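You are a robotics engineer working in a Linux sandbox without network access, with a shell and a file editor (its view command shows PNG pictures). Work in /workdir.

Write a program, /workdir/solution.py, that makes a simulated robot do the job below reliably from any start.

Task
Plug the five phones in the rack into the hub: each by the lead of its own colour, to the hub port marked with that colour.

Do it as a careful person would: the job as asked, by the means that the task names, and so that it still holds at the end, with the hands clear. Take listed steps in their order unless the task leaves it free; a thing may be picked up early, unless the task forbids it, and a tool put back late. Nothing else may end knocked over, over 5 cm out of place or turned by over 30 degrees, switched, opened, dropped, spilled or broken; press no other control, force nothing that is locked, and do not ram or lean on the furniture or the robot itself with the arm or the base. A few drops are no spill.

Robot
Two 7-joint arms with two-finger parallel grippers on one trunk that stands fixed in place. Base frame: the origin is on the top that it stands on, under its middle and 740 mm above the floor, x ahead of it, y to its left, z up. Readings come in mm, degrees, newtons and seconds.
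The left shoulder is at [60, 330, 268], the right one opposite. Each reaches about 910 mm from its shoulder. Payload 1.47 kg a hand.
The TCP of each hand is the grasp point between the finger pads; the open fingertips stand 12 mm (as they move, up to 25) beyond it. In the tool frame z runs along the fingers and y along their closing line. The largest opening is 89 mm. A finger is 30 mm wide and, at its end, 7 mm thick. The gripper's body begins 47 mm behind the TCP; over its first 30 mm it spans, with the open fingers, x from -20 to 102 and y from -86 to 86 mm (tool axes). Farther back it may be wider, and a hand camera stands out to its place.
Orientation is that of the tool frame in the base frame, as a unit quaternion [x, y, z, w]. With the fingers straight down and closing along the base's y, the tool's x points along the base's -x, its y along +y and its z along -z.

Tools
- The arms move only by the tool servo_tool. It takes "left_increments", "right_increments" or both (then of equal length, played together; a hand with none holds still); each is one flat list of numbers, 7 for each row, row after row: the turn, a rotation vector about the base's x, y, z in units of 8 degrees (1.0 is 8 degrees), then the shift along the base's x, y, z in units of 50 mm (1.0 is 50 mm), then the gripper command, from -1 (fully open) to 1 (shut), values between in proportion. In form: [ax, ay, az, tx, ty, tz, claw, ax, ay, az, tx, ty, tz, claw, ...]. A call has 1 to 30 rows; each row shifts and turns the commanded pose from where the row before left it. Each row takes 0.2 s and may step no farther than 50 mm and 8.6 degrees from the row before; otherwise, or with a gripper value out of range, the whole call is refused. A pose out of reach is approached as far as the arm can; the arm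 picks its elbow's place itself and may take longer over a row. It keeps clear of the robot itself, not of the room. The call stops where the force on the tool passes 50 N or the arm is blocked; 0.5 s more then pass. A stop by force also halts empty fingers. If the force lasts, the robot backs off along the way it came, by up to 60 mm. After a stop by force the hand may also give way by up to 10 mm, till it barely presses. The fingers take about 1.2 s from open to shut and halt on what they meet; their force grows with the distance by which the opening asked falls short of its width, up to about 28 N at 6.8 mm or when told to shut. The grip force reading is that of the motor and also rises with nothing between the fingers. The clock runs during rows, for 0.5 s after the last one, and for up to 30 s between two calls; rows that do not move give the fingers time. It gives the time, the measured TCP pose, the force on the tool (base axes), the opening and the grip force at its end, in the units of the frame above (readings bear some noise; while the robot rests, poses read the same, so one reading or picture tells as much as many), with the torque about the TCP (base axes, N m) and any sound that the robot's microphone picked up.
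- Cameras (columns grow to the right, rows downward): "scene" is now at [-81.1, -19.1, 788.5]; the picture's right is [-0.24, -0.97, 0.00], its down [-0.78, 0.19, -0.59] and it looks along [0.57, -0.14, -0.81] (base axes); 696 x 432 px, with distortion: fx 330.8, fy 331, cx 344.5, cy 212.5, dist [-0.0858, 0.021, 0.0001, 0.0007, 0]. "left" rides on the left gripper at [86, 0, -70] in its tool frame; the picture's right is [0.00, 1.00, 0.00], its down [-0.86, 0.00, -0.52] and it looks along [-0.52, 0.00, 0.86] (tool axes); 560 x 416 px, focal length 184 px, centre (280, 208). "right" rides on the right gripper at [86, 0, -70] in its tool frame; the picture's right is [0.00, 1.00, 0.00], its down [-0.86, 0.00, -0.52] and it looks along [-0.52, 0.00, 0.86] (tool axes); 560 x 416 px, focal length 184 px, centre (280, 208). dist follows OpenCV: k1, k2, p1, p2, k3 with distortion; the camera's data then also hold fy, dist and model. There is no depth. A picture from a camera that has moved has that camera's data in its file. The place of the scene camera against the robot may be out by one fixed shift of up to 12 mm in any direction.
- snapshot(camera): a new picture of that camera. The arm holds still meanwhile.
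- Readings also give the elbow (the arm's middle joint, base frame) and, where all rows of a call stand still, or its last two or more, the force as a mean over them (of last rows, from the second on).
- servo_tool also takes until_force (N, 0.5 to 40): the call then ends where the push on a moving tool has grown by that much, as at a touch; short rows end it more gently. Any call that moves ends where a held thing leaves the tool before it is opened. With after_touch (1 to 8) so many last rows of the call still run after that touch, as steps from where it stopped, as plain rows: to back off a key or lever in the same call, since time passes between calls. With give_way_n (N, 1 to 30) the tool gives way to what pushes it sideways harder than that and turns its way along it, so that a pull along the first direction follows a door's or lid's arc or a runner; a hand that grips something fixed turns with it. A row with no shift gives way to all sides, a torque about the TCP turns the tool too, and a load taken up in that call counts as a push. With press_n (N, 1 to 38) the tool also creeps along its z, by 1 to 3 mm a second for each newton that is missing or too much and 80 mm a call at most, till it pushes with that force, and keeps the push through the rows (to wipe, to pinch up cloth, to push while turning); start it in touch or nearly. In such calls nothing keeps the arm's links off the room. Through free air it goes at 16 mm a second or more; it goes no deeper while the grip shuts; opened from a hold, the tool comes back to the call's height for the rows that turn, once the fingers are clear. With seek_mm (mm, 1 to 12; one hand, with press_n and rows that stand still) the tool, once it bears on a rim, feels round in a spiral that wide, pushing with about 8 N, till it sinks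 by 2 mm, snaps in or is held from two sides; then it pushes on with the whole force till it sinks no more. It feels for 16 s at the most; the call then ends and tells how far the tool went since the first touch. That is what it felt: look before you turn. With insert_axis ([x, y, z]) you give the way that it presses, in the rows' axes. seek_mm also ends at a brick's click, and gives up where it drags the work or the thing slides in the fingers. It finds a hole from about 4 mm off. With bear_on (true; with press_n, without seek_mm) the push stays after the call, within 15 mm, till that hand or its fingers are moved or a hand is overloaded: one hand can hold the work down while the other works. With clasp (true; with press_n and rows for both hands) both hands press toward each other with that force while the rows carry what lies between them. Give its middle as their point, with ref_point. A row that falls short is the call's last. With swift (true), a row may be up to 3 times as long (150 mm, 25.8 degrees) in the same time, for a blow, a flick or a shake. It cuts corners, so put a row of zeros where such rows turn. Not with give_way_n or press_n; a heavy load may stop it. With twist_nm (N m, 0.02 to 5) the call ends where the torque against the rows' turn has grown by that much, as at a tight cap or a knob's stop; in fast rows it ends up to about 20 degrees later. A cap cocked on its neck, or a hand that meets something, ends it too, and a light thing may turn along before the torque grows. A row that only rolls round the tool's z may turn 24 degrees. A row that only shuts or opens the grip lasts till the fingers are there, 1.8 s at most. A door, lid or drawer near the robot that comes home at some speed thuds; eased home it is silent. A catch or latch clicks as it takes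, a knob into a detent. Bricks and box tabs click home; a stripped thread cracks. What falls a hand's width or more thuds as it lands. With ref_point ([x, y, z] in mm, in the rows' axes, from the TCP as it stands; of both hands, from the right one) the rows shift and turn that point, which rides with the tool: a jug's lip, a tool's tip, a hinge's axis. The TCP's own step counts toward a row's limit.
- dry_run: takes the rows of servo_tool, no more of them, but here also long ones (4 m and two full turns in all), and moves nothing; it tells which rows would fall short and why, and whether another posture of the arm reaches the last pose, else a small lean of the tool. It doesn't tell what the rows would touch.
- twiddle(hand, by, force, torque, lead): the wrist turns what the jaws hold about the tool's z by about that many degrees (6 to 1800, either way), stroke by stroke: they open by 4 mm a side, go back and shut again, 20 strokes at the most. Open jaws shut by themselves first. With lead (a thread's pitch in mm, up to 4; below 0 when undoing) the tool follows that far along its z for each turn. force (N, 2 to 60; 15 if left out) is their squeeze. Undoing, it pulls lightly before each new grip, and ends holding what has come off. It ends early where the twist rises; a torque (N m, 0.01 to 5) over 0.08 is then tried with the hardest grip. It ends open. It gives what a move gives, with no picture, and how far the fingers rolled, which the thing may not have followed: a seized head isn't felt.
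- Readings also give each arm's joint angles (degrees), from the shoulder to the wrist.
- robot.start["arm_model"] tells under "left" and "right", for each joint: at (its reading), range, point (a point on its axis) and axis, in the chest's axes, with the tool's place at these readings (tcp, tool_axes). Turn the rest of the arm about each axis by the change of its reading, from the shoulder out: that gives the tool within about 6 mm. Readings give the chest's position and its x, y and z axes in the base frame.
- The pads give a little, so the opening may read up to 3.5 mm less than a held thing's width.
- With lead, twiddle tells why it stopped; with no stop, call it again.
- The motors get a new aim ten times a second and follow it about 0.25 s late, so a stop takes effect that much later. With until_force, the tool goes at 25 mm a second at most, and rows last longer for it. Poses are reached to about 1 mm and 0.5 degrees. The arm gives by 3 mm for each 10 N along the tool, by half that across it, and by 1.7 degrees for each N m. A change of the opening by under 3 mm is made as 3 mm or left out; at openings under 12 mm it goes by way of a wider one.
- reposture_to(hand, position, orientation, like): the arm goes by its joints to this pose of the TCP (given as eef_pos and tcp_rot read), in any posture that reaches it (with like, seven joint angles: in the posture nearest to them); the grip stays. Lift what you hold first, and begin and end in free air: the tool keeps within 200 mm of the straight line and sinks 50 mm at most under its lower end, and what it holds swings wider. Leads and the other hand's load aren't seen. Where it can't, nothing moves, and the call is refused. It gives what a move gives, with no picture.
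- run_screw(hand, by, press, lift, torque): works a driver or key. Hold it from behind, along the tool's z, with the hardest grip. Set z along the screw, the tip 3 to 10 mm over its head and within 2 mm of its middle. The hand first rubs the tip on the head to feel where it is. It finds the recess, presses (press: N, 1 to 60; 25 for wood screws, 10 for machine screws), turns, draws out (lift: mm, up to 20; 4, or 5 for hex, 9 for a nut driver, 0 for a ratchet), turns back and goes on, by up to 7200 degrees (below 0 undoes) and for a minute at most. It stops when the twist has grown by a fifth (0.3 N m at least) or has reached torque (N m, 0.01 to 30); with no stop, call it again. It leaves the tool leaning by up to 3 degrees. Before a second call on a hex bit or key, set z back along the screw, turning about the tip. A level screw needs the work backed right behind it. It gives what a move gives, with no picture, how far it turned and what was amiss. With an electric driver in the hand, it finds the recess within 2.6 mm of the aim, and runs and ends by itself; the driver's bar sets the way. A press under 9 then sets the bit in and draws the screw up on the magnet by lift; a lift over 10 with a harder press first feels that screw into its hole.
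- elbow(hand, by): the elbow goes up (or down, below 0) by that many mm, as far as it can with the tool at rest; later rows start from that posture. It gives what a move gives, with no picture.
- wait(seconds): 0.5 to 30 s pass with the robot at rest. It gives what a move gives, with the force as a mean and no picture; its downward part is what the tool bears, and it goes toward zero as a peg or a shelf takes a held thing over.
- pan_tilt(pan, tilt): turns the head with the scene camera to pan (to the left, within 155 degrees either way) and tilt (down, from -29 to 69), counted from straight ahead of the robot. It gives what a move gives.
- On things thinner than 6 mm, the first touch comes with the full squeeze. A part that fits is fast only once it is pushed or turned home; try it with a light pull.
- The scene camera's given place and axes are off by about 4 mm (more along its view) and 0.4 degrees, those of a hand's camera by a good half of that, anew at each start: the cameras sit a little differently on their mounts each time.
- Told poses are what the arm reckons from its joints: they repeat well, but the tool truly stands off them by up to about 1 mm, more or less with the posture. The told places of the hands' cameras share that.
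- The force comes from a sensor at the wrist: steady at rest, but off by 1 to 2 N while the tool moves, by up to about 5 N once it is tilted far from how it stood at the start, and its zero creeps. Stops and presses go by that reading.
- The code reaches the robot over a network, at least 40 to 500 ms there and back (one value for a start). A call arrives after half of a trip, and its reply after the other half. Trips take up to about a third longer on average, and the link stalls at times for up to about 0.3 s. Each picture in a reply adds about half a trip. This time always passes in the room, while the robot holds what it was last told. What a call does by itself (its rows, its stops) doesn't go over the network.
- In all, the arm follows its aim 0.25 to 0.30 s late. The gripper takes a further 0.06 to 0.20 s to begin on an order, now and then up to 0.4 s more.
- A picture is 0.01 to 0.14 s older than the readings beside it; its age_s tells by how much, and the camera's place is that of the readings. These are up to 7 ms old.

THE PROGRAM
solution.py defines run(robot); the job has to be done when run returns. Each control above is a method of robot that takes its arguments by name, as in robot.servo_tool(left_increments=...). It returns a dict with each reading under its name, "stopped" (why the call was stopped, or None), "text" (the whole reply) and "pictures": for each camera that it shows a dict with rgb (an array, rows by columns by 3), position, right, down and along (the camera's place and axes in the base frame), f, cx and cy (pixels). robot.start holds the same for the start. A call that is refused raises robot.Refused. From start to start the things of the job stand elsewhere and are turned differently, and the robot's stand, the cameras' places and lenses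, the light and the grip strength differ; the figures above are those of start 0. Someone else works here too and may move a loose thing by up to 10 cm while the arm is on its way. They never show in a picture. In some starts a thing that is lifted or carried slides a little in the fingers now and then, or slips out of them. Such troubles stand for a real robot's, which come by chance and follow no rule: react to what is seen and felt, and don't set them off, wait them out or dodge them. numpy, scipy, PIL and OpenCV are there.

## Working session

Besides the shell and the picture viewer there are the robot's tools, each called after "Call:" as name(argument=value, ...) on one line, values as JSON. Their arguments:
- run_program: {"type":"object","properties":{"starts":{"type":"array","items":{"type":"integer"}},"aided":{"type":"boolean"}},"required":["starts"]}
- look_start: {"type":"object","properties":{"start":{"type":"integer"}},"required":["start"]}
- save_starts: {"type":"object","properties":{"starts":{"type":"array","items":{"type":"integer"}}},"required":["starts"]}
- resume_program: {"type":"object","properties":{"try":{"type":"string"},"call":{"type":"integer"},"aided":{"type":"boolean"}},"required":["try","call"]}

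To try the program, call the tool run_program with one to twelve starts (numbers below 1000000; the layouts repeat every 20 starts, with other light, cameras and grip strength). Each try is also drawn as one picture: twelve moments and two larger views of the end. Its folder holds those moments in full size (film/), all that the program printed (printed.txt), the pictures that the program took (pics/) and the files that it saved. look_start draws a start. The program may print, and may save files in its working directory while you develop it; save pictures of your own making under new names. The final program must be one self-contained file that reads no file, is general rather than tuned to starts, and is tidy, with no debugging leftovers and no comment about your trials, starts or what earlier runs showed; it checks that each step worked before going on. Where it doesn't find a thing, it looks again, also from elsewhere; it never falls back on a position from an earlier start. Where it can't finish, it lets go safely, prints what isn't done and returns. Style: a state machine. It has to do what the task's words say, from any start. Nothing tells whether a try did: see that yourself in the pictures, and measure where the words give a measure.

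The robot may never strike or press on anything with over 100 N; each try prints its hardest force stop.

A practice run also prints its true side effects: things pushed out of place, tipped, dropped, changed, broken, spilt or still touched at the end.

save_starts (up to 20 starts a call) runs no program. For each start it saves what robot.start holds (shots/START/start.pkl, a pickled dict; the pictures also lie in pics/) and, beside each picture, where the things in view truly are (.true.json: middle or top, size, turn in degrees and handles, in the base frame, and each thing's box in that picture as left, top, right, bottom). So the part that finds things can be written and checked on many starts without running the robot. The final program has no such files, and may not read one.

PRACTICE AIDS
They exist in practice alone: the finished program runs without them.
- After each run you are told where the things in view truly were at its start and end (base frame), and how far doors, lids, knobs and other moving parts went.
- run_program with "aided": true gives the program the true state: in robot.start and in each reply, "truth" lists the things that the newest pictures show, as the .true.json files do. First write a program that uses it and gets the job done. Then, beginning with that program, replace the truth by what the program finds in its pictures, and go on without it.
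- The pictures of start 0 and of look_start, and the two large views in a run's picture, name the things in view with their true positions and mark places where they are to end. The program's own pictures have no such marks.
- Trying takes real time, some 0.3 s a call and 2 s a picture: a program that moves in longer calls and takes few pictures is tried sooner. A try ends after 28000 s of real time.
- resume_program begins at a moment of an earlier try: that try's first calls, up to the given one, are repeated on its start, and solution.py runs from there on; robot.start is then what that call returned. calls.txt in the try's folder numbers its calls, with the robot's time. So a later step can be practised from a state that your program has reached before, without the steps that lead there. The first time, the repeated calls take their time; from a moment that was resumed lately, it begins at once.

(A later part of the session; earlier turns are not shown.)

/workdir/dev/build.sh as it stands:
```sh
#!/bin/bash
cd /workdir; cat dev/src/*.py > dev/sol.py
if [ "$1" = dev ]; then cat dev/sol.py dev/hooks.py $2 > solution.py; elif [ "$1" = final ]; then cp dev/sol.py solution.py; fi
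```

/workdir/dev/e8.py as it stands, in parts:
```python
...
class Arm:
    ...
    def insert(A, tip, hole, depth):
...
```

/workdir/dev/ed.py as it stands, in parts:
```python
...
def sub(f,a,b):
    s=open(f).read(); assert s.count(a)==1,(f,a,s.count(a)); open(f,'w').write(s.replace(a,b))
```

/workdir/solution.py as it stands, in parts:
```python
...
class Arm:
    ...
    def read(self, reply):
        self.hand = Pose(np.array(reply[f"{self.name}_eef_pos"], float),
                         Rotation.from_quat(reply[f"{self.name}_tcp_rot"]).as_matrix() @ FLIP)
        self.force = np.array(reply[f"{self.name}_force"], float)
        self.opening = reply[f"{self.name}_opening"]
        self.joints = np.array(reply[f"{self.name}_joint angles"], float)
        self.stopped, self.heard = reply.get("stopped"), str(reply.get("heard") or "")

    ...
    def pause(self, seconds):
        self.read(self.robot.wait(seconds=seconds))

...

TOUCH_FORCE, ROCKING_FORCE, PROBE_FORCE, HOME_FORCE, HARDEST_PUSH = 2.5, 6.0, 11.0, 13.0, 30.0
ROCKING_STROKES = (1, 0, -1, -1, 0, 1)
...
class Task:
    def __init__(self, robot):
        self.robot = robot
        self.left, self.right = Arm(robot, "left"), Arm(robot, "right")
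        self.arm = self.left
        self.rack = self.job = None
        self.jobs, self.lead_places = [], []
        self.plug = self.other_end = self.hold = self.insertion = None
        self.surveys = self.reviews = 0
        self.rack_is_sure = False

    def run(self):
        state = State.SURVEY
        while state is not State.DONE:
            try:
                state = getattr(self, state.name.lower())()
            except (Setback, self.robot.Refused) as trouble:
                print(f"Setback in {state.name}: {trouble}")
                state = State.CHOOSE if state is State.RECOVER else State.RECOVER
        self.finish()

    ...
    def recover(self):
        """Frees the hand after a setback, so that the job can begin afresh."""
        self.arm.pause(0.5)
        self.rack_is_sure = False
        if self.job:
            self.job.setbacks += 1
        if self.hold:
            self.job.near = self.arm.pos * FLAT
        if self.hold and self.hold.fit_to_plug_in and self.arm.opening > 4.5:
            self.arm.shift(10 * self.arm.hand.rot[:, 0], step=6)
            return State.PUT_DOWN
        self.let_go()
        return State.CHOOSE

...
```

```bash
cd /workdir; cp -r dev/src dev/src_036; cat dev/ed.py; python - <<'E'
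import sys; sys.path.insert(0,'dev')
from ed import *
sub(I,"2.5, 6.0, 11.0, 13.0, 30.0","2.5, 6.0, 11.0, 14.5, 30.0")
sub(T,'''        self.arm.pause(0.5)
        self.rack_is_sure = False
        if self.job:
            self.job.setbacks += 1
''','''        self.rack_is_sure = False
        if self.job:
            self.job.setbacks += 1
        self.arm.pause(0.5)
''')
sub(T,"except (Setback, self.robot.Refused) as trouble:","except (Setback, self.robot.Refused, ValueError) as trouble:")
E
diff -r dev/src dev/src_036; bash dev/build.sh dev dev/faults.py; python -c "import ast;ast.parse(open('solution.py').read())"
```

```text
G,P,R,PL,A,I,T,H=[f'/workdir/dev/src/{n}.py' for n in ('10_geometry','20_picture','30_rack','40_plug','50_arm','60_insert','70_task')]+['/workdir/dev/hooks.py']
def sub(f,a,b):
    s=open(f).read(); assert s.count(a)==1,(f,a,s.count(a)); open(f,'w').write(s.replace(a,b))
diff -r dev/src/60_insert.py dev/src_036/60_insert.py
3c3
< TOUCH_FORCE, ROCKING_FORCE, PROBE_FORCE, HOME_FORCE, HARDEST_PUSH = 2.5, 6.0, 11.0, 14.5, 30.0
---
> TOUCH_FORCE, ROCKING_FORCE, PROBE_FORCE, HOME_FORCE, HARDEST_PUSH = 2.5, 6.0, 11.0, 13.0, 30.0
diff -r dev/src/70_task.py dev/src_036/70_task.py
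75c75
<             except (Setback, self.robot.Refused, ValueError) as trouble:
---
>             except (Setback, self.robot.Refused) as trouble:
476a477
>         self.arm.pause(0.5)
480d480
<         self.arm.pause(0.5)
```

Call:
run_program(starts=[62,63,64,65,66,67,68,69,70,71,72,73], aided=true)

```text
start 62: the program ran to its end; ended at 1713 s after 957 calls; force stops 0; side effects: none; picture: runs/037_start62/film.png
truly, at the start (base frame, mm): green lead middle [439.0, -373.0, 7.0]; green flat plug middle [296.0, -363.0, 9.0], turned 86.0 degrees; green small plug middle [580.0, -384.0, 9.0], turned -94.0 degrees; red lead middle [430.0, -335.0, 7.0]; red flat plug middle [573.0, -345.0, 9.0], turned -94.0 degrees; red small plug middle [289.0, -324.0, 9.0], turned 86.0 degrees; purple lead middle [444.0, -298.0, 7.0]; purple flat plug middle [301.0, -287.0, 9.0], turned 86.0 degrees; purple small plug middle [585.0, -308.0, 9.0], turned -94.0 degrees; blue lead middle [434.0, -259.0, 7.0]; blue flat plug middle [577.0, -269.0, 9.0], turned -94.0 degrees; blue small plug middle [293.0, -248.0, 9.0], turned 86.0 degrees; yellow lead middle [447.0, -222.0, 7.0]; yellow flat plug middle [304.0, -211.0, 9.0], turned 86.0 degrees; yellow small plug middle [588.0, -232.0, 9.0], turned -94.0 degrees; cased phone middle [362.0, -52.0, 49.0], turned 83.0 degrees
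truly, at the end (base frame, mm): green lead middle [492.0, 177.0, 44.0]; green flat plug middle [396.0, 226.0, 88.0], turned 83.0 degrees; green small plug middle [465.0, 113.0, 49.0], turned 83.0 degrees; red lead middle [472.0, 16.0, 55.0]; red flat plug middle [377.0, 71.0, 88.0], turned 83.0 degrees; red small plug middle [443.0, -62.0, 49.0], turned 83.0 degrees; purple lead middle [500.0, 211.0, 65.0]; purple flat plug middle [390.0, 174.0, 88.0], turned 83.0 degrees; purple small plug middle [486.0, 288.0, 49.0], turned -98.0 degrees; blue lead middle [490.0, 130.0, 43.0]; blue flat plug middle [384.0, 122.0, 88.0], turned 81.0 degrees; blue small plug middle [475.0, 199.0, 49.0], turned 80.0 degrees; yellow lead middle [475.0, 42.0, 44.0]; yellow flat plug middle [371.0, 20.0, 88.0], turned 85.0 degrees; yellow small plug middle [453.0, 25.0, 49.0], turned 83.0 degrees; cased phone middle [402.0, 298.0, 49.0], turned 83.0 degrees
Setback in PUSH: injected miss
Setback in CARRY: the right arm was held up
Setback in INSPECT: the purple plug is not where it was seen
Setback in INSPECT: the right arm was held up
Setback in CARRY: the plug slipped in the fingers
Setback in PUT_DOWN: the plug slipped in the fingers
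Setback in PUT_DOWN: the right arm was held up
All five phones are plugged into the hub.
real 4408 cpu 58 sim 1713 calls 957 probes 21

start 63: the program ran to its end; ended at 1306 s after 797 calls; force stops 0; side effects: none; picture: runs/037_start63/film.png
truly, at the start (base frame, mm): green lead middle [502.0, -433.0, 7.0]; green flat plug middle [359.0, -434.0, 9.0], turned 90.0 degrees; green small plug middle [643.0, -432.0, 9.0], turned -90.0 degrees; red lead middle [490.0, -395.0, 7.0]; red flat plug middle [633.0, -394.0, 9.0], turned -90.0 degrees; red small plug middle [349.0, -396.0, 9.0], turned 90.0 degrees; purple lead middle [501.0, -357.0, 7.0]; purple flat plug middle [357.0, -358.0, 9.0], turned 90.0 degrees; purple small plug middle [642.0, -356.0, 9.0], turned -90.0 degrees; blue lead middle [488.0, -319.0, 7.0]; blue flat plug middle [631.0, -318.0, 9.0], turned -90.0 degrees; blue small plug middle [346.0, -320.0, 9.0], turned 90.0 degrees; yellow lead middle [498.0, -281.0, 7.0]; yellow flat plug middle [354.0, -282.0, 9.0], turned 90.0 degrees; yellow small plug middle [639.0, -280.0, 9.0], turned -90.0 degrees; flashing hub middle [386.0, 57.0, 86.0], turned 88.0 degrees
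truly, at the end (base frame, mm): green lead middle [531.0, 127.0, 44.0]; green flat plug middle [431.0, 160.0, 88.0], turned 89.0 degrees; green small plug middle [509.0, 53.0, 49.0], turned 92.0 degrees; red lead middle [525.0, -43.0, 56.0]; red flat plug middle [425.0, 4.0, 88.0], turned 88.0 degrees; red small plug middle [502.0, -123.0, 49.0], turned 88.0 degrees; purple lead middle [533.0, 148.0, 56.0]; purple flat plug middle [429.0, 107.0, 88.0], turned 87.0 degrees; purple small plug middle [515.0, 229.0, 49.0], turned 88.0 degrees; blue lead middle [532.0, 72.0, 45.0]; blue flat plug middle [427.0, 55.0, 88.0], turned 87.0 degrees; blue small plug middle [512.0, 141.0, 49.0], turned 87.0 degrees; yellow lead middle [523.0, -14.0, 47.0]; yellow flat plug middle [424.0, -48.0, 88.0], turned 89.0 degrees; yellow small plug middle [505.0, -36.0, 49.0], turned 88.0 degrees; blue staff t-shirt middle [127.0, 552.0, 44.0], its own corners (two of the hem, then the upper outer ends) [[135.0, 458.0, 3.0], [108.0, 562.0, 2.0], [256.0, 471.0, 12.0], [68.0, 483.0, 1.0]], the middle of its top edge [159.0, 662.0, 4.0], 12% lying open
Setback in CARRY: the right arm was held up
Setback in PUSH: injected miss
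Setback in CARRY: the right arm was held up
All five phones are plugged into the hub.
real 3496 cpu 53 sim 1305 calls 797 probes 10

start 64: the program ran to its end; ended at 1231 s after 788 calls; force stops 0; side effects: none; picture: runs/037_start64/film.png
truly, at the start (base frame, mm): green lead middle [439.0, -352.0, 7.0]; green flat plug middle [296.0, -355.0, 9.0], turned 91.0 degrees; green small plug middle [580.0, -348.0, 9.0], turned -89.0 degrees; red lead middle [426.0, -314.0, 7.0]; red flat plug middle [570.0, -310.0, 9.0], turned -89.0 degrees; red small plug middle [285.0, -317.0, 9.0], turned 91.0 degrees; purple lead middle [436.0, -276.0, 7.0]; purple flat plug middle [293.0, -279.0, 9.0], turned 91.0 degrees; purple small plug middle [577.0, -272.0, 9.0], turned -89.0 degrees; blue lead middle [422.0, -238.0, 7.0]; blue flat plug middle [566.0, -234.0, 9.0], turned -89.0 degrees; blue small plug middle [281.0, -241.0, 9.0], turned 91.0 degrees; yellow lead middle [432.0, -200.0, 7.0]; yellow flat plug middle [288.0, -203.0, 9.0], turned 91.0 degrees; yellow small plug middle [573.0, -196.0, 9.0], turned -89.0 degrees; cased phone middle [460.0, -32.0, 49.0], turned 105.0 degrees
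truly, at the end (base frame, mm): green lead middle [495.0, 235.0, 43.0]; green flat plug middle [389.0, 239.0, 88.0], turned 107.0 degrees; green small plug middle [494.0, 159.0, 49.0], turned 108.0 degrees; red lead middle [538.0, 72.0, 56.0]; red flat plug middle [429.0, 88.0, 88.0], turned 105.0 degrees; red small plug middle [539.0, -11.0, 49.0], turned 105.0 degrees; purple lead middle [489.0, 256.0, 56.0]; purple flat plug middle [402.0, 188.0, 88.0], turned 104.0 degrees; purple small plug middle [448.0, 329.0, 49.0], turned 105.0 degrees; blue lead middle [514.0, 185.0, 51.0]; blue flat plug middle [415.0, 137.0, 88.0], turned 103.0 degrees; blue small plug middle [471.0, 244.0, 49.0], turned 104.0 degrees; yellow lead middle [525.0, 83.0, 46.0]; yellow flat plug middle [442.0, 38.0, 88.0], turned -74.0 degrees; yellow small plug middle [516.0, 73.0, 49.0], turned -75.0 degrees; cased phone middle [367.0, 307.0, 49.0], turned 105.0 degrees
Setback in PUSH: injected miss
Setback in CARRY: the right arm was held up
All five phones are plugged into the hub.
real 3569 cpu 44 sim 1230 calls 788 probes 17

start 65: the program ran to its end; ended at 1126 s after 709 calls; force stops 0; side effects: none; picture: runs/037_start65/film.png
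truly, at the start (base frame, mm): green lead middle [501.0, -424.0, 7.0]; green flat plug middle [357.0, -421.0, 9.0], turned 89.0 degrees; green small plug middle [642.0, -428.0, 9.0], turned -91.0 degrees; red lead middle [490.0, -386.0, 7.0]; red flat plug middle [633.0, -389.0, 9.0], turned -91.0 degrees; red small plug middle [349.0, -382.0, 9.0], turned 89.0 degrees; purple lead middle [502.0, -348.0, 7.0]; purple flat plug middle [358.0, -345.0, 9.0], turned 89.0 degrees; purple small plug middle [643.0, -352.0, 9.0], turned -91.0 degrees; blue lead middle [490.0, -310.0, 7.0]; blue flat plug middle [633.0, -313.0, 9.0], turned -91.0 degrees; blue small plug middle [348.0, -306.0, 9.0], turned 89.0 degrees; yellow lead middle [501.0, -272.0, 7.0]; yellow flat plug middle [357.0, -269.0, 9.0], turned 89.0 degrees; yellow small plug middle [642.0, -276.0, 9.0], turned -91.0 degrees; cased phone middle [410.0, -98.0, 49.0], turned 80.0 degrees
truly, at the end (base frame, mm): green lead middle [554.0, 128.0, 43.0]; green flat plug middle [460.0, 178.0, 88.0], turned 81.0 degrees; green small plug middle [522.0, 61.0, 49.0], turned 81.0 degrees; red lead middle [525.0, -37.0, 56.0]; red flat plug middle [433.0, 24.0, 88.0], turned 81.0 degrees; red small plug middle [491.0, -113.0, 49.0], turned 80.0 degrees; purple lead middle [559.0, 152.0, 55.0]; purple flat plug middle [451.0, 126.0, 88.0], turned 78.0 degrees; purple small plug middle [552.0, 234.0, 49.0], turned 80.0 degrees; blue lead middle [547.0, 76.0, 45.0]; blue flat plug middle [442.0, 75.0, 88.0], turned 79.0 degrees; blue small plug middle [537.0, 147.0, 49.0], turned 79.0 degrees; yellow lead middle [528.0, -11.0, 44.0]; yellow flat plug middle [423.0, -27.0, 88.0], turned 81.0 degrees; yellow small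 plug middle [506.0, -26.0, 49.0], turned 80.0 degrees; blue staff t-shirt middle [127.0, 552.0, 44.0], its own corners (two of the hem, then the upper outer ends) [[135.0, 458.0, 3.0], [108.0, 562.0, 2.0], [256.0, 471.0, 12.0], [68.0, 483.0, 1.0]], the middle of its top edge [159.0, 662.0, 4.0], 12% lying open
Setback in CARRY: the left arm was held up
Setback in CARRY: the right arm was held up
Setback in INSPECT: the right arm was held up
All five phones are plugged into the hub.
real 3216 cpu 44 sim 1125 calls 709 probes 11

start 66: the program ran to its end; ended at 1300 s after 690 calls; force stops 0; side effects: none; picture: runs/037_start66/film.png
truly, at the start (base frame, mm): green lead middle [468.0, -418.0, 7.0]; green flat plug middle [325.0, -409.0, 9.0], turned 87.0 degrees; green small plug middle [610.0, -427.0, 9.0], turned -94.0 degrees; red lead middle [459.0, -379.0, 7.0]; red flat plug middle [602.0, -388.0, 9.0], turned -94.0 degrees; red small plug middle [318.0, -371.0, 9.0], turned 86.0 degrees; purple lead middle [473.0, -342.0, 7.0]; purple flat plug middle [329.0, -333.0, 9.0], turned 87.0 degrees; purple small plug middle [613.0, -351.0, 9.0], turned -94.0 degrees; blue lead middle [462.0, -303.0, 7.0]; blue flat plug middle [605.0, -312.0, 9.0], turned -94.0 degrees; blue small plug middle [321.0, -295.0, 9.0], turned 86.0 degrees; yellow lead middle [474.0, -266.0, 7.0]; yellow flat plug middle [331.0, -257.0, 9.0], turned 87.0 degrees; yellow small plug middle [615.0, -275.0, 9.0], turned -94.0 degrees; flashing hub middle [365.0, 60.0, 86.0], turned 88.0 degrees
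truly, at the end (base frame, mm): green lead middle [507.0, 129.0, 42.0]; green flat plug middle [408.0, 163.0, 88.0], turned 90.0 degrees; green small plug middle [487.0, 57.0, 49.0], turned 91.0 degrees; red lead middle [504.0, -39.0, 56.0]; red flat plug middle [404.0, 7.0, 88.0], turned 89.0 degrees; red small plug middle [481.0, -119.0, 49.0], turned 88.0 degrees; purple lead middle [509.0, 150.0, 56.0]; purple flat plug middle [407.0, 111.0, 88.0], turned 88.0 degrees; purple small plug middle [491.0, 233.0, 49.0], turned 89.0 degrees; blue lead middle [510.0, 75.0, 46.0]; blue flat plug middle [405.0, 59.0, 88.0], turned 87.0 degrees; blue small plug middle [489.0, 145.0, 49.0], turned 88.0 degrees; yellow lead middle [504.0, -14.0, 44.0]; yellow flat plug middle [402.0, -45.0, 88.0], turned 90.0 degrees; yellow small plug middle [484.0, -31.0, 49.0], turned 88.0 degrees; blue staff t-shirt middle [127.0, 552.0, 44.0], its own corners (two of the hem, then the upper outer ends) [[135.0, 458.0, 3.0], [108.0, 562.0, 2.0], [256.0, 471.0, 12.0], [68.0, 483.0, 1.0]], the middle of its top edge [159.0, 662.0, 4.0], 12% lying open
Setback in CARRY: the right arm was held up
Setback in CARRY: the right arm was held up
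Setback in PUSH: injected miss
All five phones are plugged into the hub.
real 3398 cpu 41 sim 1300 calls 690 probes 10

start 67: the program ran to its end; ended at 1819 s after 972 calls; force stops 0; side effects: none; picture: runs/037_start67/film.png
truly, at the start (base frame, mm): green lead middle [464.0, -453.0, 7.0]; green flat plug middle [321.0, -449.0, 9.0], turned 88.0 degrees; green small plug middle [606.0, -457.0, 9.0], turned -92.0 degrees; red lead middle [454.0, -414.0, 7.0]; red flat plug middle [597.0, -419.0, 9.0], turned -92.0 degrees; red small plug middle [312.0, -410.0, 9.0], turned 88.0 degrees; purple lead middle [466.0, -377.0, 7.0]; purple flat plug middle [322.0, -373.0, 9.0], turned 88.0 degrees; purple small plug middle [607.0, -381.0, 9.0], turned -92.0 degrees; blue lead middle [454.0, -338.0, 7.0]; blue flat plug middle [597.0, -343.0, 9.0], turned -92.0 degrees; blue small plug middle [313.0, -334.0, 9.0], turned 88.0 degrees; yellow lead middle [465.0, -301.0, 7.0]; yellow flat plug middle [322.0, -297.0, 9.0], turned 88.0 degrees; yellow small plug middle [606.0, -305.0, 9.0], turned -92.0 degrees; flashing hub middle [357.0, 27.0, 86.0], turned 88.0 degrees
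truly, at the end (base frame, mm): green lead middle [516.0, 74.0, 44.0]; green flat plug middle [402.0, 129.0, 88.0], turned 88.0 degrees; green small plug middle [563.0, -32.0, 7.0], turned 150.0 degrees; red lead middle [496.0, -73.0, 56.0]; red flat plug middle [397.0, -26.0, 88.0], turned 89.0 degrees; red small plug middle [474.0, -153.0, 49.0], turned 88.0 degrees; purple lead middle [503.0, 117.0, 55.0]; purple flat plug middle [400.0, 77.0, 88.0], turned 87.0 degrees; purple small plug middle [485.0, 199.0, 49.0], turned 88.0 degrees; blue lead middle [503.0, 48.0, 44.0]; blue flat plug middle [398.0, 25.0, 88.0], turned 87.0 degrees; blue small plug middle [482.0, 111.0, 49.0], turned 88.0 degrees; yellow lead middle [496.0, -48.0, 44.0]; yellow flat plug middle [395.0, -78.0, 88.0], turned 89.0 degrees; yellow small plug middle [477.0, -65.0, 49.0], turned 88.0 degrees; blue staff t-shirt middle [77.0, 502.0, 44.0], its own corners (two of the hem, then the upper outer ends) [[85.0, 408.0, 3.0], [58.0, 512.0, 2.0], [206.0, 421.0, 12.0], [18.0, 433.0, 1.0]], the middle of its top edge [109.0, 612.0, 4.0], 12% lying open
Setback in CARRY: the left arm was held up
Setback in CARRY: the left arm was held up
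Setback in PUSH: injected miss
Setback in INSPECT: the left arm was held up
Setback in INSPECT: the left arm was held up
Setback in INSPECT: the left arm was held up
Setback in INSPECT: the left arm was held up
Setback in INSPECT: the left arm was held up
Setback in INSPECT: the left arm was held up
Setback in INSPECT: the left arm was held up
Setback in INSPECT: the left arm was held up
Setback in INSPECT: the left arm was held up
Not plugged in: the green lead to its phone
real 3935 cpu 58 sim 1818 calls 972 probes 11

start 68: the program ran to its end; ended at 1432 s after 790 calls; force stops 0; side effects: none; picture: runs/037_start68/film.png
truly, at the start (base frame, mm): green lead middle [507.0, -421.0, 7.0]; green flat plug middle [364.0, -418.0, 9.0], turned 89.0 degrees; green small plug middle [648.0, -424.0, 9.0], turned -91.0 degrees; red lead middle [496.0, -382.0, 7.0]; red flat plug middle [639.0, -385.0, 9.0], turned -91.0 degrees; red small plug middle [355.0, -380.0, 9.0], turned 89.0 degrees; purple lead middle [508.0, -345.0, 7.0]; purple flat plug middle [364.0, -342.0, 9.0], turned 89.0 degrees; purple small plug middle [649.0, -348.0, 9.0], turned -91.0 degrees; blue lead middle [496.0, -306.0, 7.0]; blue flat plug middle [639.0, -309.0, 9.0], turned -91.0 degrees; blue small plug middle [354.0, -304.0, 9.0], turned 89.0 degrees; yellow lead middle [506.0, -269.0, 7.0]; yellow flat plug middle [363.0, -266.0, 9.0], turned 89.0 degrees; yellow small plug middle [648.0, -272.0, 9.0], turned -91.0 degrees; flashing hub middle [404.0, 90.0, 86.0], turned 88.0 degrees
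truly, at the end (base frame, mm): green lead middle [549.0, 157.0, 44.0]; green flat plug middle [447.0, 192.0, 88.0], turned 90.0 degrees; green small plug middle [525.0, 86.0, 49.0], turned 89.0 degrees; red lead middle [541.0, -8.0, 56.0]; red flat plug middle [443.0, 36.0, 88.0], turned 89.0 degrees; red small plug middle [520.0, -90.0, 49.0], turned 88.0 degrees; purple lead middle [547.0, 182.0, 56.0]; purple flat plug middle [446.0, 140.0, 88.0], turned 87.0 degrees; purple small plug middle [531.0, 262.0, 49.0], turned 89.0 degrees; blue lead middle [549.0, 103.0, 46.0]; blue flat plug middle [444.0, 88.0, 88.0], turned 86.0 degrees; blue small plug middle [528.0, 173.0, 49.0], turned 86.0 degrees; yellow lead middle [542.0, 20.0, 52.0]; yellow flat plug middle [441.0, -16.0, 88.0], turned 89.0 degrees; yellow small plug middle [522.0, -3.0, 49.0], turned 88.0 degrees; blue staff t-shirt middle [127.0, 552.0, 44.0], its own corners (two of the hem, then the upper outer ends) [[135.0, 458.0, 3.0], [108.0, 562.0, 2.0], [256.0, 471.0, 12.0], [68.0, 483.0, 1.0]], the middle of its top edge [159.0, 662.0, 4.0], 12% lying open
Setback in CARRY: the right arm was held up
Setback in GRIP: the left arm was held up
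Setback in INSPECT: the purple plug is not where it was seen
Setback in PUSH: injected miss
All five phones are plugged into the hub.
real 3702 cpu 52 sim 1431 calls 790 probes 12

start 69: the program ran to its end; ended at 1129 s after 704 calls; force stops 0; side effects: none; picture: runs/037_start69/film.png
truly, at the start (base frame, mm): green lead middle [461.0, -372.0, 7.0]; green flat plug middle [318.0, -364.0, 9.0], turned 87.0 degrees; green small plug middle [602.0, -379.0, 9.0], turned -93.0 degrees; red lead middle [451.0, -333.0, 7.0]; red flat plug middle [595.0, -341.0, 9.0], turned -93.0 degrees; red small plug middle [310.0, -326.0, 9.0], turned 87.0 degrees; purple lead middle [464.0, -296.0, 7.0]; purple flat plug middle [321.0, -288.0, 9.0], turned 87.0 degrees; purple small plug middle [605.0, -303.0, 9.0], turned -93.0 degrees; blue lead middle [453.0, -257.0, 7.0]; blue flat plug middle [597.0, -265.0, 9.0], turned -93.0 degrees; blue small plug middle [312.0, -250.0, 9.0], turned 87.0 degrees; yellow lead middle [465.0, -220.0, 7.0]; yellow flat plug middle [322.0, -212.0, 9.0], turned 87.0 degrees; yellow small plug middle [606.0, -227.0, 9.0], turned -93.0 degrees; cased phone middle [379.0, -60.0, 49.0], turned 80.0 degrees
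truly, at the end (base frame, mm): green lead middle [516.0, 174.0, 44.0]; green flat plug middle [418.0, 219.0, 88.0], turned 84.0 degrees; green small plug middle [484.0, 105.0, 49.0], turned 87.0 degrees; red lead middle [489.0, 7.0, 56.0]; red flat plug middle [395.0, 64.0, 88.0], turned 82.0 degrees; red small plug middle [458.0, -70.0, 49.0], turned 82.0 degrees; purple lead middle [517.0, 195.0, 56.0]; purple flat plug middle [410.0, 167.0, 88.0], turned 81.0 degrees; purple small plug middle [509.0, 278.0, 49.0], turned 81.0 degrees; blue lead middle [509.0, 120.0, 46.0]; blue flat plug middle [403.0, 115.0, 88.0], turned 80.0 degrees; blue small plug middle [496.0, 191.0, 49.0], turned 81.0 degrees; yellow lead middle [492.0, 33.0, 44.0]; yellow flat plug middle [388.0, 13.0, 88.0], turned 83.0 degrees; yellow small plug middle [471.0, 17.0, 49.0], turned 82.0 degrees; cased phone middle [425.0, 290.0, 49.0], turned 82.0 degrees
Setback in CARRY: the right arm was held up
Setback in GRIP: the fingers missed the plug
Setback in RELEASE: the plug did not stay in
All five phones are plugged into the hub.
real 3279 cpu 41 sim 1129 calls 704 probes 12

start 70: the program ran to its end; ended at 1042 s after 628 calls; force stops 0; side effects: none; picture: runs/037_start70/film.png
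truly, at the start (base frame, mm): green lead middle [513.0, -352.0, 7.0]; green flat plug middle [370.0, -354.0, 9.0], turned 91.0 degrees; green small plug middle [655.0, -349.0, 9.0], turned -89.0 degrees; red lead middle [501.0, -314.0, 7.0]; red flat plug middle [644.0, -311.0, 9.0], turned -89.0 degrees; red small plug middle [359.0, -316.0, 9.0], turned 91.0 degrees; purple lead middle [511.0, -276.0, 7.0]; purple flat plug middle [368.0, -278.0, 9.0], turned 91.0 degrees; purple small plug middle [652.0, -273.0, 9.0], turned -89.0 degrees; blue lead middle [498.0, -238.0, 7.0]; blue flat plug middle [641.0, -235.0, 9.0], turned -89.0 degrees; blue small plug middle [356.0, -240.0, 9.0], turned 91.0 degrees; yellow lead middle [507.0, -200.0, 7.0]; yellow flat plug middle [363.0, -202.0, 9.0], turned 91.0 degrees; yellow small plug middle [648.0, -197.0, 9.0], turned -89.0 degrees; cased phone middle [395.0, -39.0, 49.0], turned 94.0 degrees
truly, at the end (base frame, mm): green lead middle [480.0, 216.0, 44.0]; green flat plug middle [376.0, 241.0, 88.0], turned 95.0 degrees; green small plug middle [464.0, 143.0, 49.0], turned 95.0 degrees; red lead middle [491.0, 48.0, 55.0]; red flat plug middle [387.0, 85.0, 88.0], turned 95.0 degrees; red small plug middle [476.0, -33.0, 49.0], turned 94.0 degrees; purple lead middle [478.0, 239.0, 56.0]; purple flat plug middle [380.0, 188.0, 88.0], turned 93.0 degrees; purple small plug middle [452.0, 318.0, 49.0], turned 95.0 degrees; blue lead middle [486.0, 163.0, 46.0]; blue flat plug middle [383.0, 136.0, 88.0], turned 93.0 degrees; blue small plug middle [458.0, 230.0, 49.0], turned 94.0 degrees; yellow lead middle [488.0, 74.0, 44.0]; yellow flat plug middle [391.0, 33.0, 88.0], turned 96.0 degrees; yellow small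 plug middle [470.0, 54.0, 49.0], turned 94.0 degrees; cased phone middle [368.0, 312.0, 49.0], turned 94.0 degrees
Setback in RELEASE: the plug did not stay in
Setback in CARRY: the right arm was held up
Setback in CARRY: the right arm was held up
All five phones are plugged into the hub.
real 3034 cpu 37 sim 1041 calls 628 probes 11

start 71: the program ran to its end; ended at 1050 s after 666 calls; force stops 0; side effects: none; picture: runs/037_start71/film.png
truly, at the start (base frame, mm): green lead middle [480.0, -412.0, 7.0]; green flat plug middle [337.0, -401.0, 9.0], turned 85.0 degrees; green small plug middle [621.0, -424.0, 9.0], turned -95.0 degrees; red lead middle [471.0, -373.0, 7.0]; red flat plug middle [614.0, -385.0, 9.0], turned -95.0 degrees; red small plug middle [330.0, -362.0, 9.0], turned 85.0 degrees; purple lead middle [486.0, -336.0, 7.0]; purple flat plug middle [342.0, -325.0, 9.0], turned 85.0 degrees; purple small plug middle [626.0, -348.0, 9.0], turned -95.0 degrees; blue lead middle [476.0, -297.0, 7.0]; blue flat plug middle [619.0, -309.0, 9.0], turned -95.0 degrees; blue small plug middle [335.0, -286.0, 9.0], turned 85.0 degrees; yellow lead middle [489.0, -260.0, 7.0]; yellow flat plug middle [346.0, -249.0, 9.0], turned 85.0 degrees; yellow small plug middle [629.0, -272.0, 9.0], turned -95.0 degrees; flashing hub middle [345.0, 58.0, 86.0], turned 102.0 degrees
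truly, at the end (base frame, mm): green lead middle [469.0, 157.0, 42.0]; green flat plug middle [365.0, 169.0, 88.0], turned 104.0 degrees; green small plug middle [465.0, 83.0, 49.0], turned 103.0 degrees; red lead middle [504.0, -7.0, 55.0]; red flat plug middle [396.0, 15.0, 88.0], turned 102.0 degrees; red small plug middle [500.0, -90.0, 49.0], turned 102.0 degrees; purple lead middle [466.0, 180.0, 56.0]; purple flat plug middle [375.0, 117.0, 88.0], turned 100.0 degrees; purple small plug middle [430.0, 255.0, 49.0], turned 102.0 degrees; blue lead middle [483.0, 105.0, 45.0]; blue flat plug middle [386.0, 66.0, 88.0], turned 100.0 degrees; blue small plug middle [448.0, 169.0, 49.0], turned 101.0 degrees; yellow lead middle [499.0, 19.0, 43.0]; yellow flat plug middle [407.0, -35.0, 88.0], turned 106.0 degrees; yellow small plug middle [483.0, -4.0, 49.0], turned 102.0 degrees; blue staff t-shirt middle [127.0, 552.0, 44.0], its own corners (two of the hem, then the upper outer ends) [[135.0, 458.0, 3.0], [108.0, 562.0, 2.0], [256.0, 471.0, 12.0], [68.0, 483.0, 1.0]], the middle of its top edge [159.0, 662.0, 4.0], 12% lying open
Setback in CARRY: the right arm was held up
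Setback in CARRY: the right arm was held up
All five phones are plugged into the hub.
real 3033 cpu 39 sim 1049 calls 666 probes 10

start 72: the program ran to its end; ended at 1047 s after 691 calls; force stops 0; side effects: none; picture: runs/037_start72/film.png
truly, at the start (base frame, mm): green lead middle [436.0, -375.0, 7.0]; green flat plug middle [293.0, -375.0, 9.0], turned 90.0 degrees; green small plug middle [577.0, -375.0, 9.0], turned -90.0 degrees; red lead middle [424.0, -337.0, 7.0]; red flat plug middle [568.0, -337.0, 9.0], turned -90.0 degrees; red small plug middle [283.0, -336.0, 9.0], turned 90.0 degrees; purple lead middle [435.0, -299.0, 7.0]; purple flat plug middle [292.0, -299.0, 9.0], turned 90.0 degrees; purple small plug middle [577.0, -299.0, 9.0], turned -90.0 degrees; blue lead middle [423.0, -261.0, 7.0]; blue flat plug middle [566.0, -261.0, 9.0], turned -90.0 degrees; blue small plug middle [281.0, -260.0, 9.0], turned 90.0 degrees; yellow lead middle [433.0, -223.0, 7.0]; yellow flat plug middle [289.0, -222.0, 9.0], turned 90.0 degrees; yellow small plug middle [574.0, -223.0, 9.0], turned -90.0 degrees; flashing hub middle [374.0, 87.0, 86.0], turned 94.0 degrees
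truly, at the end (base frame, mm): green lead middle [511.0, 168.0, 43.0]; green flat plug middle [409.0, 193.0, 88.0], turned 95.0 degrees; green small plug middle [496.0, 95.0, 49.0], turned 95.0 degrees; red lead middle [523.0, 1.0, 55.0]; red flat plug middle [419.0, 38.0, 88.0], turned 95.0 degrees; red small plug middle [508.0, -81.0, 49.0], turned 94.0 degrees; purple lead middle [511.0, 191.0, 56.0]; purple flat plug middle [412.0, 141.0, 88.0], turned 93.0 degrees; purple small plug middle [485.0, 271.0, 49.0], turned 94.0 degrees; blue lead middle [517.0, 114.0, 45.0]; blue flat plug middle [415.0, 89.0, 88.0], turned 93.0 degrees; blue small plug middle [491.0, 182.0, 49.0], turned 90.0 degrees; yellow lead middle [520.0, 27.0, 44.0]; yellow flat plug middle [422.0, -14.0, 88.0], turned 95.0 degrees; yellow small plug middle [502.0, 7.0, 49.0], turned 93.0 degrees; cased phone middle [401.0, 265.0, 49.0], turned 94.0 degrees
Setback in CARRY: the right arm was held up
Setback in PUSH: injected miss
Setback in CARRY: the right arm was held up
All five phones are plugged into the hub.
real 3076 cpu 44 sim 1046 calls 691 probes 10

start 73: the program ran to its end; ended at 1196 s after 749 calls; force stops 0; side effects: none; picture: runs/037_start73/film.png
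truly, at the start (base frame, mm): green lead middle [430.0, -377.0, 7.0]; green flat plug middle [287.0, -375.0, 9.0], turned 89.0 degrees; green small plug middle [572.0, -379.0, 9.0], turned -91.0 degrees; red lead middle [419.0, -339.0, 7.0]; red flat plug middle [563.0, -341.0, 9.0], turned -91.0 degrees; red small plug middle [278.0, -337.0, 9.0], turned 89.0 degrees; purple lead middle [431.0, -301.0, 7.0]; purple flat plug middle [287.0, -299.0, 9.0], turned 89.0 degrees; purple small plug middle [572.0, -303.0, 9.0], turned -91.0 degrees; blue lead middle [418.0, -263.0, 7.0]; blue flat plug middle [562.0, -265.0, 9.0], turned -91.0 degrees; blue small plug middle [277.0, -261.0, 9.0], turned 89.0 degrees; yellow lead middle [429.0, -225.0, 7.0]; yellow flat plug middle [285.0, -223.0, 9.0], turned 89.0 degrees; yellow small plug middle [570.0, -227.0, 9.0], turned -91.0 degrees; flashing hub middle [364.0, 122.0, 86.0], turned 95.0 degrees
truly, at the end (base frame, mm): green lead middle [499.0, 205.0, 43.0]; green flat plug middle [396.0, 229.0, 88.0], turned 96.0 degrees; green small plug middle [485.0, 132.0, 49.0], turned 97.0 degrees; red lead middle [513.0, 37.0, 55.0]; red flat plug middle [409.0, 73.0, 88.0], turned 95.0 degrees; red small plug middle [500.0, -44.0, 49.0], turned 95.0 degrees; purple lead middle [498.0, 228.0, 55.0]; purple flat plug middle [400.0, 176.0, 88.0], turned 94.0 degrees; purple small plug middle [471.0, 307.0, 49.0], turned 95.0 degrees; blue lead middle [506.0, 152.0, 45.0]; blue flat plug middle [404.0, 124.0, 88.0], turned 94.0 degrees; blue small plug middle [478.0, 219.0, 49.0], turned 94.0 degrees; yellow lead middle [513.0, 60.0, 42.0]; yellow flat plug middle [414.0, 22.0, 88.0], turned 99.0 degrees; yellow small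 plug middle [492.0, 44.0, 49.0], turned 95.0 degrees; cased phone middle [387.0, 300.0, 49.0], turned 95.0 degrees
Setback in RELEASE: the plug did not stay in
Setback in PUSH: injected miss
Setback in PUSH: injected miss
All five phones are plugged into the hub.
real 3355 cpu 44 sim 1196 calls 749 probes 11
```

```bash
cd /workdir; grep -n -A70 "FAULT miss" runs/037_start67/log.txt | cut -c1-260 | head -120; grep -n "PLAN" runs/037_start*/log.txt
```

```text
148:[438 754s]   FAULT miss ('yellow', 'flat')
149-[438 754s]   PRINT Setback in PUSH: injected miss
150-[438 754s] RECOVER yellow flat r [436.  -79.9 109.5] [ 48   6 -14 131   2  43  35]
151-[440 757s] PUT_DOWN yellow flat r [445.8 -80.1 109.5] [ 47   8 -14 129   2  43  34]
152-[448 790s] RESURVEY yellow flat r [ 215.5 -114.6  170.8] [ 66 -40 -12 160  -8  59 -26]
153-[458 807s]    rack resurveyed [356.3  27.1] -2.24
154-[458 807s] FIND yellow flat r [373.7  44.7 169.6] [ 64   7 -15 118   3  54 126]
155-[462 813s]    plug flat [ 213.4 -123.     8.6] [86 16 -1] 0.07 true [ 215.3 -123.2    7.4] [87 16  0] other [224.9 150.2   6.1] [-92  -1 -10]
156-[462 813s] INSPECT yellow flat r [240.9  96.2 308.7] [ 77  -3  -9 107   0  76  67]
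157-[471 827s]    plug flat [ 215.6 -123.2    7.8] [87 15 -3] 0.06 true [ 215.3 -123.2    7.4] [87 16  0] other [224.9 150.2   6.1] [-92  -1 -10]
158-[471 827s] GRIP yellow flat r [ 215.8 -117.5   52.5] [ 82 -22 -34 169 -24  31 -18]
159-[477 836s]    held [ -7.6   0.  -18.9] [0 2 0] 16.0 True 0.9
160-[478 836s]    inhand [ -7.6   0.  -18.9] [0 2 0] true [ -7.2  -0.5 -18.9] [0 4 0] 16.0
161-[478 836s] CARRY yellow flat r [ 215.1 -119.9   48.3] [ 81 -21 -34 170 -24  29 -18]
162-[478 836s]    landing [ 230.4 -248.6    0. ] -42.235063925579944
163-[483 854s] AIM yellow flat r [441.5 -79.9 161.2] [ 50   2 -17 126   1  52  35]
164-[486 857s]    inhand [ -7.6   0.  -18.9] [0 2 0] true [ -7.7  -0.2 -20. ] [0 3 0] 16.0
165-[486 857s] PUSH yellow flat r [436.4 -80.4 106.8] [ 56   8 -24 129   7  45  30]
166-[498 876s]    probe [ 0.3 -0.1] True touch [-0.2  0.1  0.4] end [-8.6 -0.2  0.5] rest [ 0.9 -0.9  3.1] F 1.2:0 -0.2:3 -1.7:6 -2.1:7 -3.6:8 -4.3:10 -5.7:11 -7.9:9 -8.5:13 -8.6:15
167-[498 876s] RELEASE yellow flat r [408.5 -79.2 106.9] [ 57   4 -22 133   4  44  34]
168-[503 881s]    seated? yellow flat True [ 0.8 -0.5  0. ] 0.11 true [ 1.4 -0.5 -0. ] [0 0 0]
169-[503 881s] FIND yellow small r [337.  -76.3 169.8] [ 62 -15 -18 142  -6  52  50]
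170-[507 885s]    plug small [ 594.6 -224.9    1.3] [127  -5   1] 0.03 true [ 595.9 -224.2    4. ] [126   0   0] other None
171-[507 885s] INSPECT yellow small r [ 556.5 -158.9  209.2] [ 51  14 -35 106   9  63  13]
172-[515 898s]    plug small [ 596.6 -224.     5.3] [126   1  -2] 0.07 true [ 595.9 -224.2    4. ] [126   0   0] other None
173-[515 898s] GRIP yellow small r [ 593.7 -219.6   50.1] [  30   30  -20  110   15   43 -124]
174-[522 909s]    held [ -8.5   0.  -21.1] [0 2 0] 12.5 True 0.9
175-[523 909s]    inhand [ -8.5   0.  -21.1] [0 2 0] true [ -7.9   0.7 -21.7] [0 0 0] 12.5
176-[523 909s] CARRY yellow small r [ 591.9 -217.3   45.7] [  30   30  -19  110   14   42 -123]
177-[525 919s] AIM yellow small r [507.9 -67.2  70.5] [ 66  28 -38 114  24  47  16]
178-[527 920s]    socket (np.float64(0.0), 0.7)
179-[528 920s]    inhand [ -8.5   0.  -21.1] [0 2 0] true [ -8.4   0.5 -20.7] [ 0 -1  0] 12.5
180-[528 920s] PUSH yellow small r [515.4 -68.   69.4] [ 64  29 -38 113  25  48  15]
181-[542 941s]    probe [-0.5 -0.4] True touch [ 0.2 -0.1  0.1] end [-5.8  0.3  0.3] rest [ 1.2  0.4 -1.3] F 0.6:2 0.2:4 -0.0:8 -1.6:6 -2.9:6 -5.0:7 -5.7:10 -5.6:13 -5.8:15
182-[542 941s] RELEASE yellow small r [489.8 -65.9  70.2] [ 68  25 -38 118  23  46  17]
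183-[547 946s]    seated? yellow small True [ 1.2 -0.4  0. ] 0.19 true [ 1.2  0.7 -0.1] [ 0 -2  0]
184-[547 946s] FIND red flat r [416.9 -63.3 169.4] [ 81  -1 -44 128  -1  52  40]
185-[552 955s]    plug flat [ 591.1 -419.9    6. ] [178   2   2] 0.03 true [ 592.  -418.8    9. ] [178   0   0] other [ 308.7 -409.7    3.6] [-1 14 -4]
186-[552 955s] INSPECT red flat r [ 471.4 -345.8  309.9] [ -7 -13   4 117   1  76  -3]
187-[560 970s]    plug flat [ 592.4 -419.     9.4] [178   0   0] 0.05 true [ 592.  -418.8    9. ] [178   0   0] other [ 308.7 -409.7    3.6] [-1 14 -4]
188-[560 970s] GRIP red flat r [ 586.5 -419.5   54.3] [ -3  26  -7 113   4  41 170]
189-[566 980s]    held [ -7.5  -0.  -21.3] [0 0 0] 16.0 True 0.9
190-[567 980s]    inhand [ -7.5  -0.  -21.3] [0 0 0] true [ -7.6  -0.1 -20.9] [0 0 0] 16.0
191-[567 980s] CARRY red flat r [ 584.4 -418.7   50.9] [ -3  26  -7 114   4  41 169]
192-[567 980s]    landing [ 196.5 -229.3    0. ] -54.235063925579944
193-[572 998s] AIM red flat r [443.7 -28.  164.3] [ 14   8  25 119  -4  54  44]
194-[575 1000s]    inhand [ -7.5  -0.  -21.3] [0 0 0] true [ -7.1   0.  -21.2] [-1  0  0] 16.0
195-[575 1000s] PUSH red flat r [438.  -28.6 109.2] [ 15  13  24 124  -7  45  46]
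196-[588 1021s]    probe [ 0.1 -0.2] True touch [-1.3 -0.6 -0.1] end [-9.  -0.2 -0.1] rest [-2.1  0.5  1.3] F 0.3:1 -0.5:2 -1.3:4 -1.8:7 -3.5:7 -4.1:8 -5.0:9 -6.6:11 -8.7:9 -8.7:13 -9.0:16
197-[588 1021s] RELEASE red flat r [409.1 -27.  109.2] [ 17   9  24 128  -6  44  47]
198-[593 1027s]    seated? red flat True [ 0.3 -0.8  0. ] 0.08 true [ 1.3 -0.5 -0. ] [0 0 0]
199-[593 1027s] FIND red small r [339.6 -23.6 170.5] [ 20  -7  27 134   4  53  47]
200-[597 1033s]    plug small [ 562.7 -199.6    3. ] [101  -1   0] 0.04 true [ 563.4 -198.6    5.5] [100   8   0] other None
201-[597 1033s] INSPECT red small r [ 523.6 -140.3  209.9] [  9   7  13 112  -2  61  24]
202-[605 1047s]    plug small [ 564.1 -199.3    5.6] [100   8  -1] 0.05 true [ 563.4 -198.6    5.5] [100   8   0] other None
203-[605 1047s] GRIP red small r [ 563.6 -193.3   50.1] [  4  25  11 116  -7  40 -80]
204-[612 1058s]    held [ -8.9   0.  -20.5] [0 2 0] 12.5 True 0.9
205-[613 1058s]    inhand [ -8.9   0.  -20.5] [0 2 0] true [ -7.7   0.3 -21.1] [0 1 0] 12.5
206-[613 1058s] CARRY red small r [ 563.4 -193.9   47.2] [  5  25  11 116  -7  40 -80]
207-[615 1067s] AIM red small r [ 505.7 -153.1   69.6] [ 21  17   1 124   1  42  23]
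208-[617 1068s]    socket (np.float64(1.0), 0.7)
209-[618 1068s]    inhand [ -8.9   0.  -20.5] [0 2 0] true [ -8.8   0.2 -20.9] [0 1 0] 12.5
210-[618 1068s] PUSH red small r [ 513.1 -155.7   69.5] [ 20  18   1 122   1  42  22]
211-[632 1090s]    probe [-0.2 -0.4] True touch [-0.  -0.2  0.2] end [-6.  -0.4  0.8] rest [ 2.9 -0.7 -0.6] F 0.8:2 -0.0:6 -0.5:8 -1.5:9 -2.7:11 -3.7:11 -5.7:11 -5.8:13 -6.0:17
212-[632 1090s] RELEASE red small r [ 486.6 -153.5   69.5] [ 21  14   1 129   1  39  24]
213-[637 1095s]    seated? red small True [ 1.1 -0.3  0. ] 0.04 true [ 1.7  0.6 -0. ] [0 0 0]
214-[637 1095s] REVIEW  r [ 413.8 -151.8  169.3] [ 23 -10   4 138   0  52  29]
215-[639 1097s]    seated? yellow flat True [0.3 0.3 0. ] 0.08 true [ 1.3  0.6 -0. ] [1 0 0]
216-[639 1097s]    seated? yellow small True [0.7 0.2 0. ] 0.21 true [ 1.2  0.7 -0.1] [ 0 -2  0]
217-[639 1097s]    seated? red small True [0.6 0.3 0. ] 0.03 true [ 1.7  0.6 -0. ] [0 0 0]
218-[642 1104s]    seated? green small False [0. 0. 0.] 1.00 true [154.3 239.6 -44. ] [-102    0    0]
runs/037_start62/log.txt:12:[42 80s]   PLAN {('purple', 'flat'): 'drop', ('red', 'flat'): 'slide', ('green', 'small'): 'miss'}
runs/037_start63/log.txt:12:[43 72s]   PLAN {('blue', 'small'): 'miss', ('yellow', 'flat'): 'drop', ('green', 'flat'): 'drop'}
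runs/037_start64/log.txt:12:[43 73s]   PLAN {('red', 'flat'): 'slide', ('yellow', 'flat'): 'drop', ('blue', 'small'): 'miss'}
runs/037_start65/log.txt:12:[42 69s]   PLAN {('purple', 'flat'): 'drop', ('blue', 'small'): 'drop', ('green', 'flat'): 'slide'}
runs/037_start66/log.txt:12:[43 85s]   PLAN {('purple', 'small'): 'miss', ('green', 'small'): 'drop', ('blue', 'flat'): 'drop'}
runs/037_start67/log.txt:12:[43 81s]   PLAN {('blue', 'small'): 'drop', ('green', 'flat'): 'drop', ('yellow', 'flat'): 'miss'}
runs/037_start68/log.txt:12:[46 84s]   PLAN {('blue', 'flat'): 'slide', ('red', 'small'): 'miss', ('purple', 'flat'): 'drop'}
runs/037_start69/log.txt:12:[44 74s]   PLAN {('green', 'flat'): 'drop', ('purple', 'small'): 'doubt', ('blue', 'small'): 'slide'}
runs/037_start70/log.txt:12:[43 78s]   PLAN {('red', 'small'): 'drop', ('green', 'flat'): 'doubt', ('purple', 'flat'): 'drop'}
runs/037_start71/log.txt:12:[43 74s]   PLAN {('green', 'small'): 'drop', ('blue', 'flat'): 'drop', ('purple', 'flat'): 'slide'}
runs/037_start72/log.txt:12:[42 66s]   PLAN {('red', 'flat'): 'drop', ('yellow', 'flat'): 'miss', ('blue', 'flat'): 'drop'}
runs/037_start73/log.txt:12:[45 74s]   PLAN {('purple', 'flat'): 'miss', ('blue', 'flat'): 'doubt', ('yellow', 'small'): 'miss'}
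```

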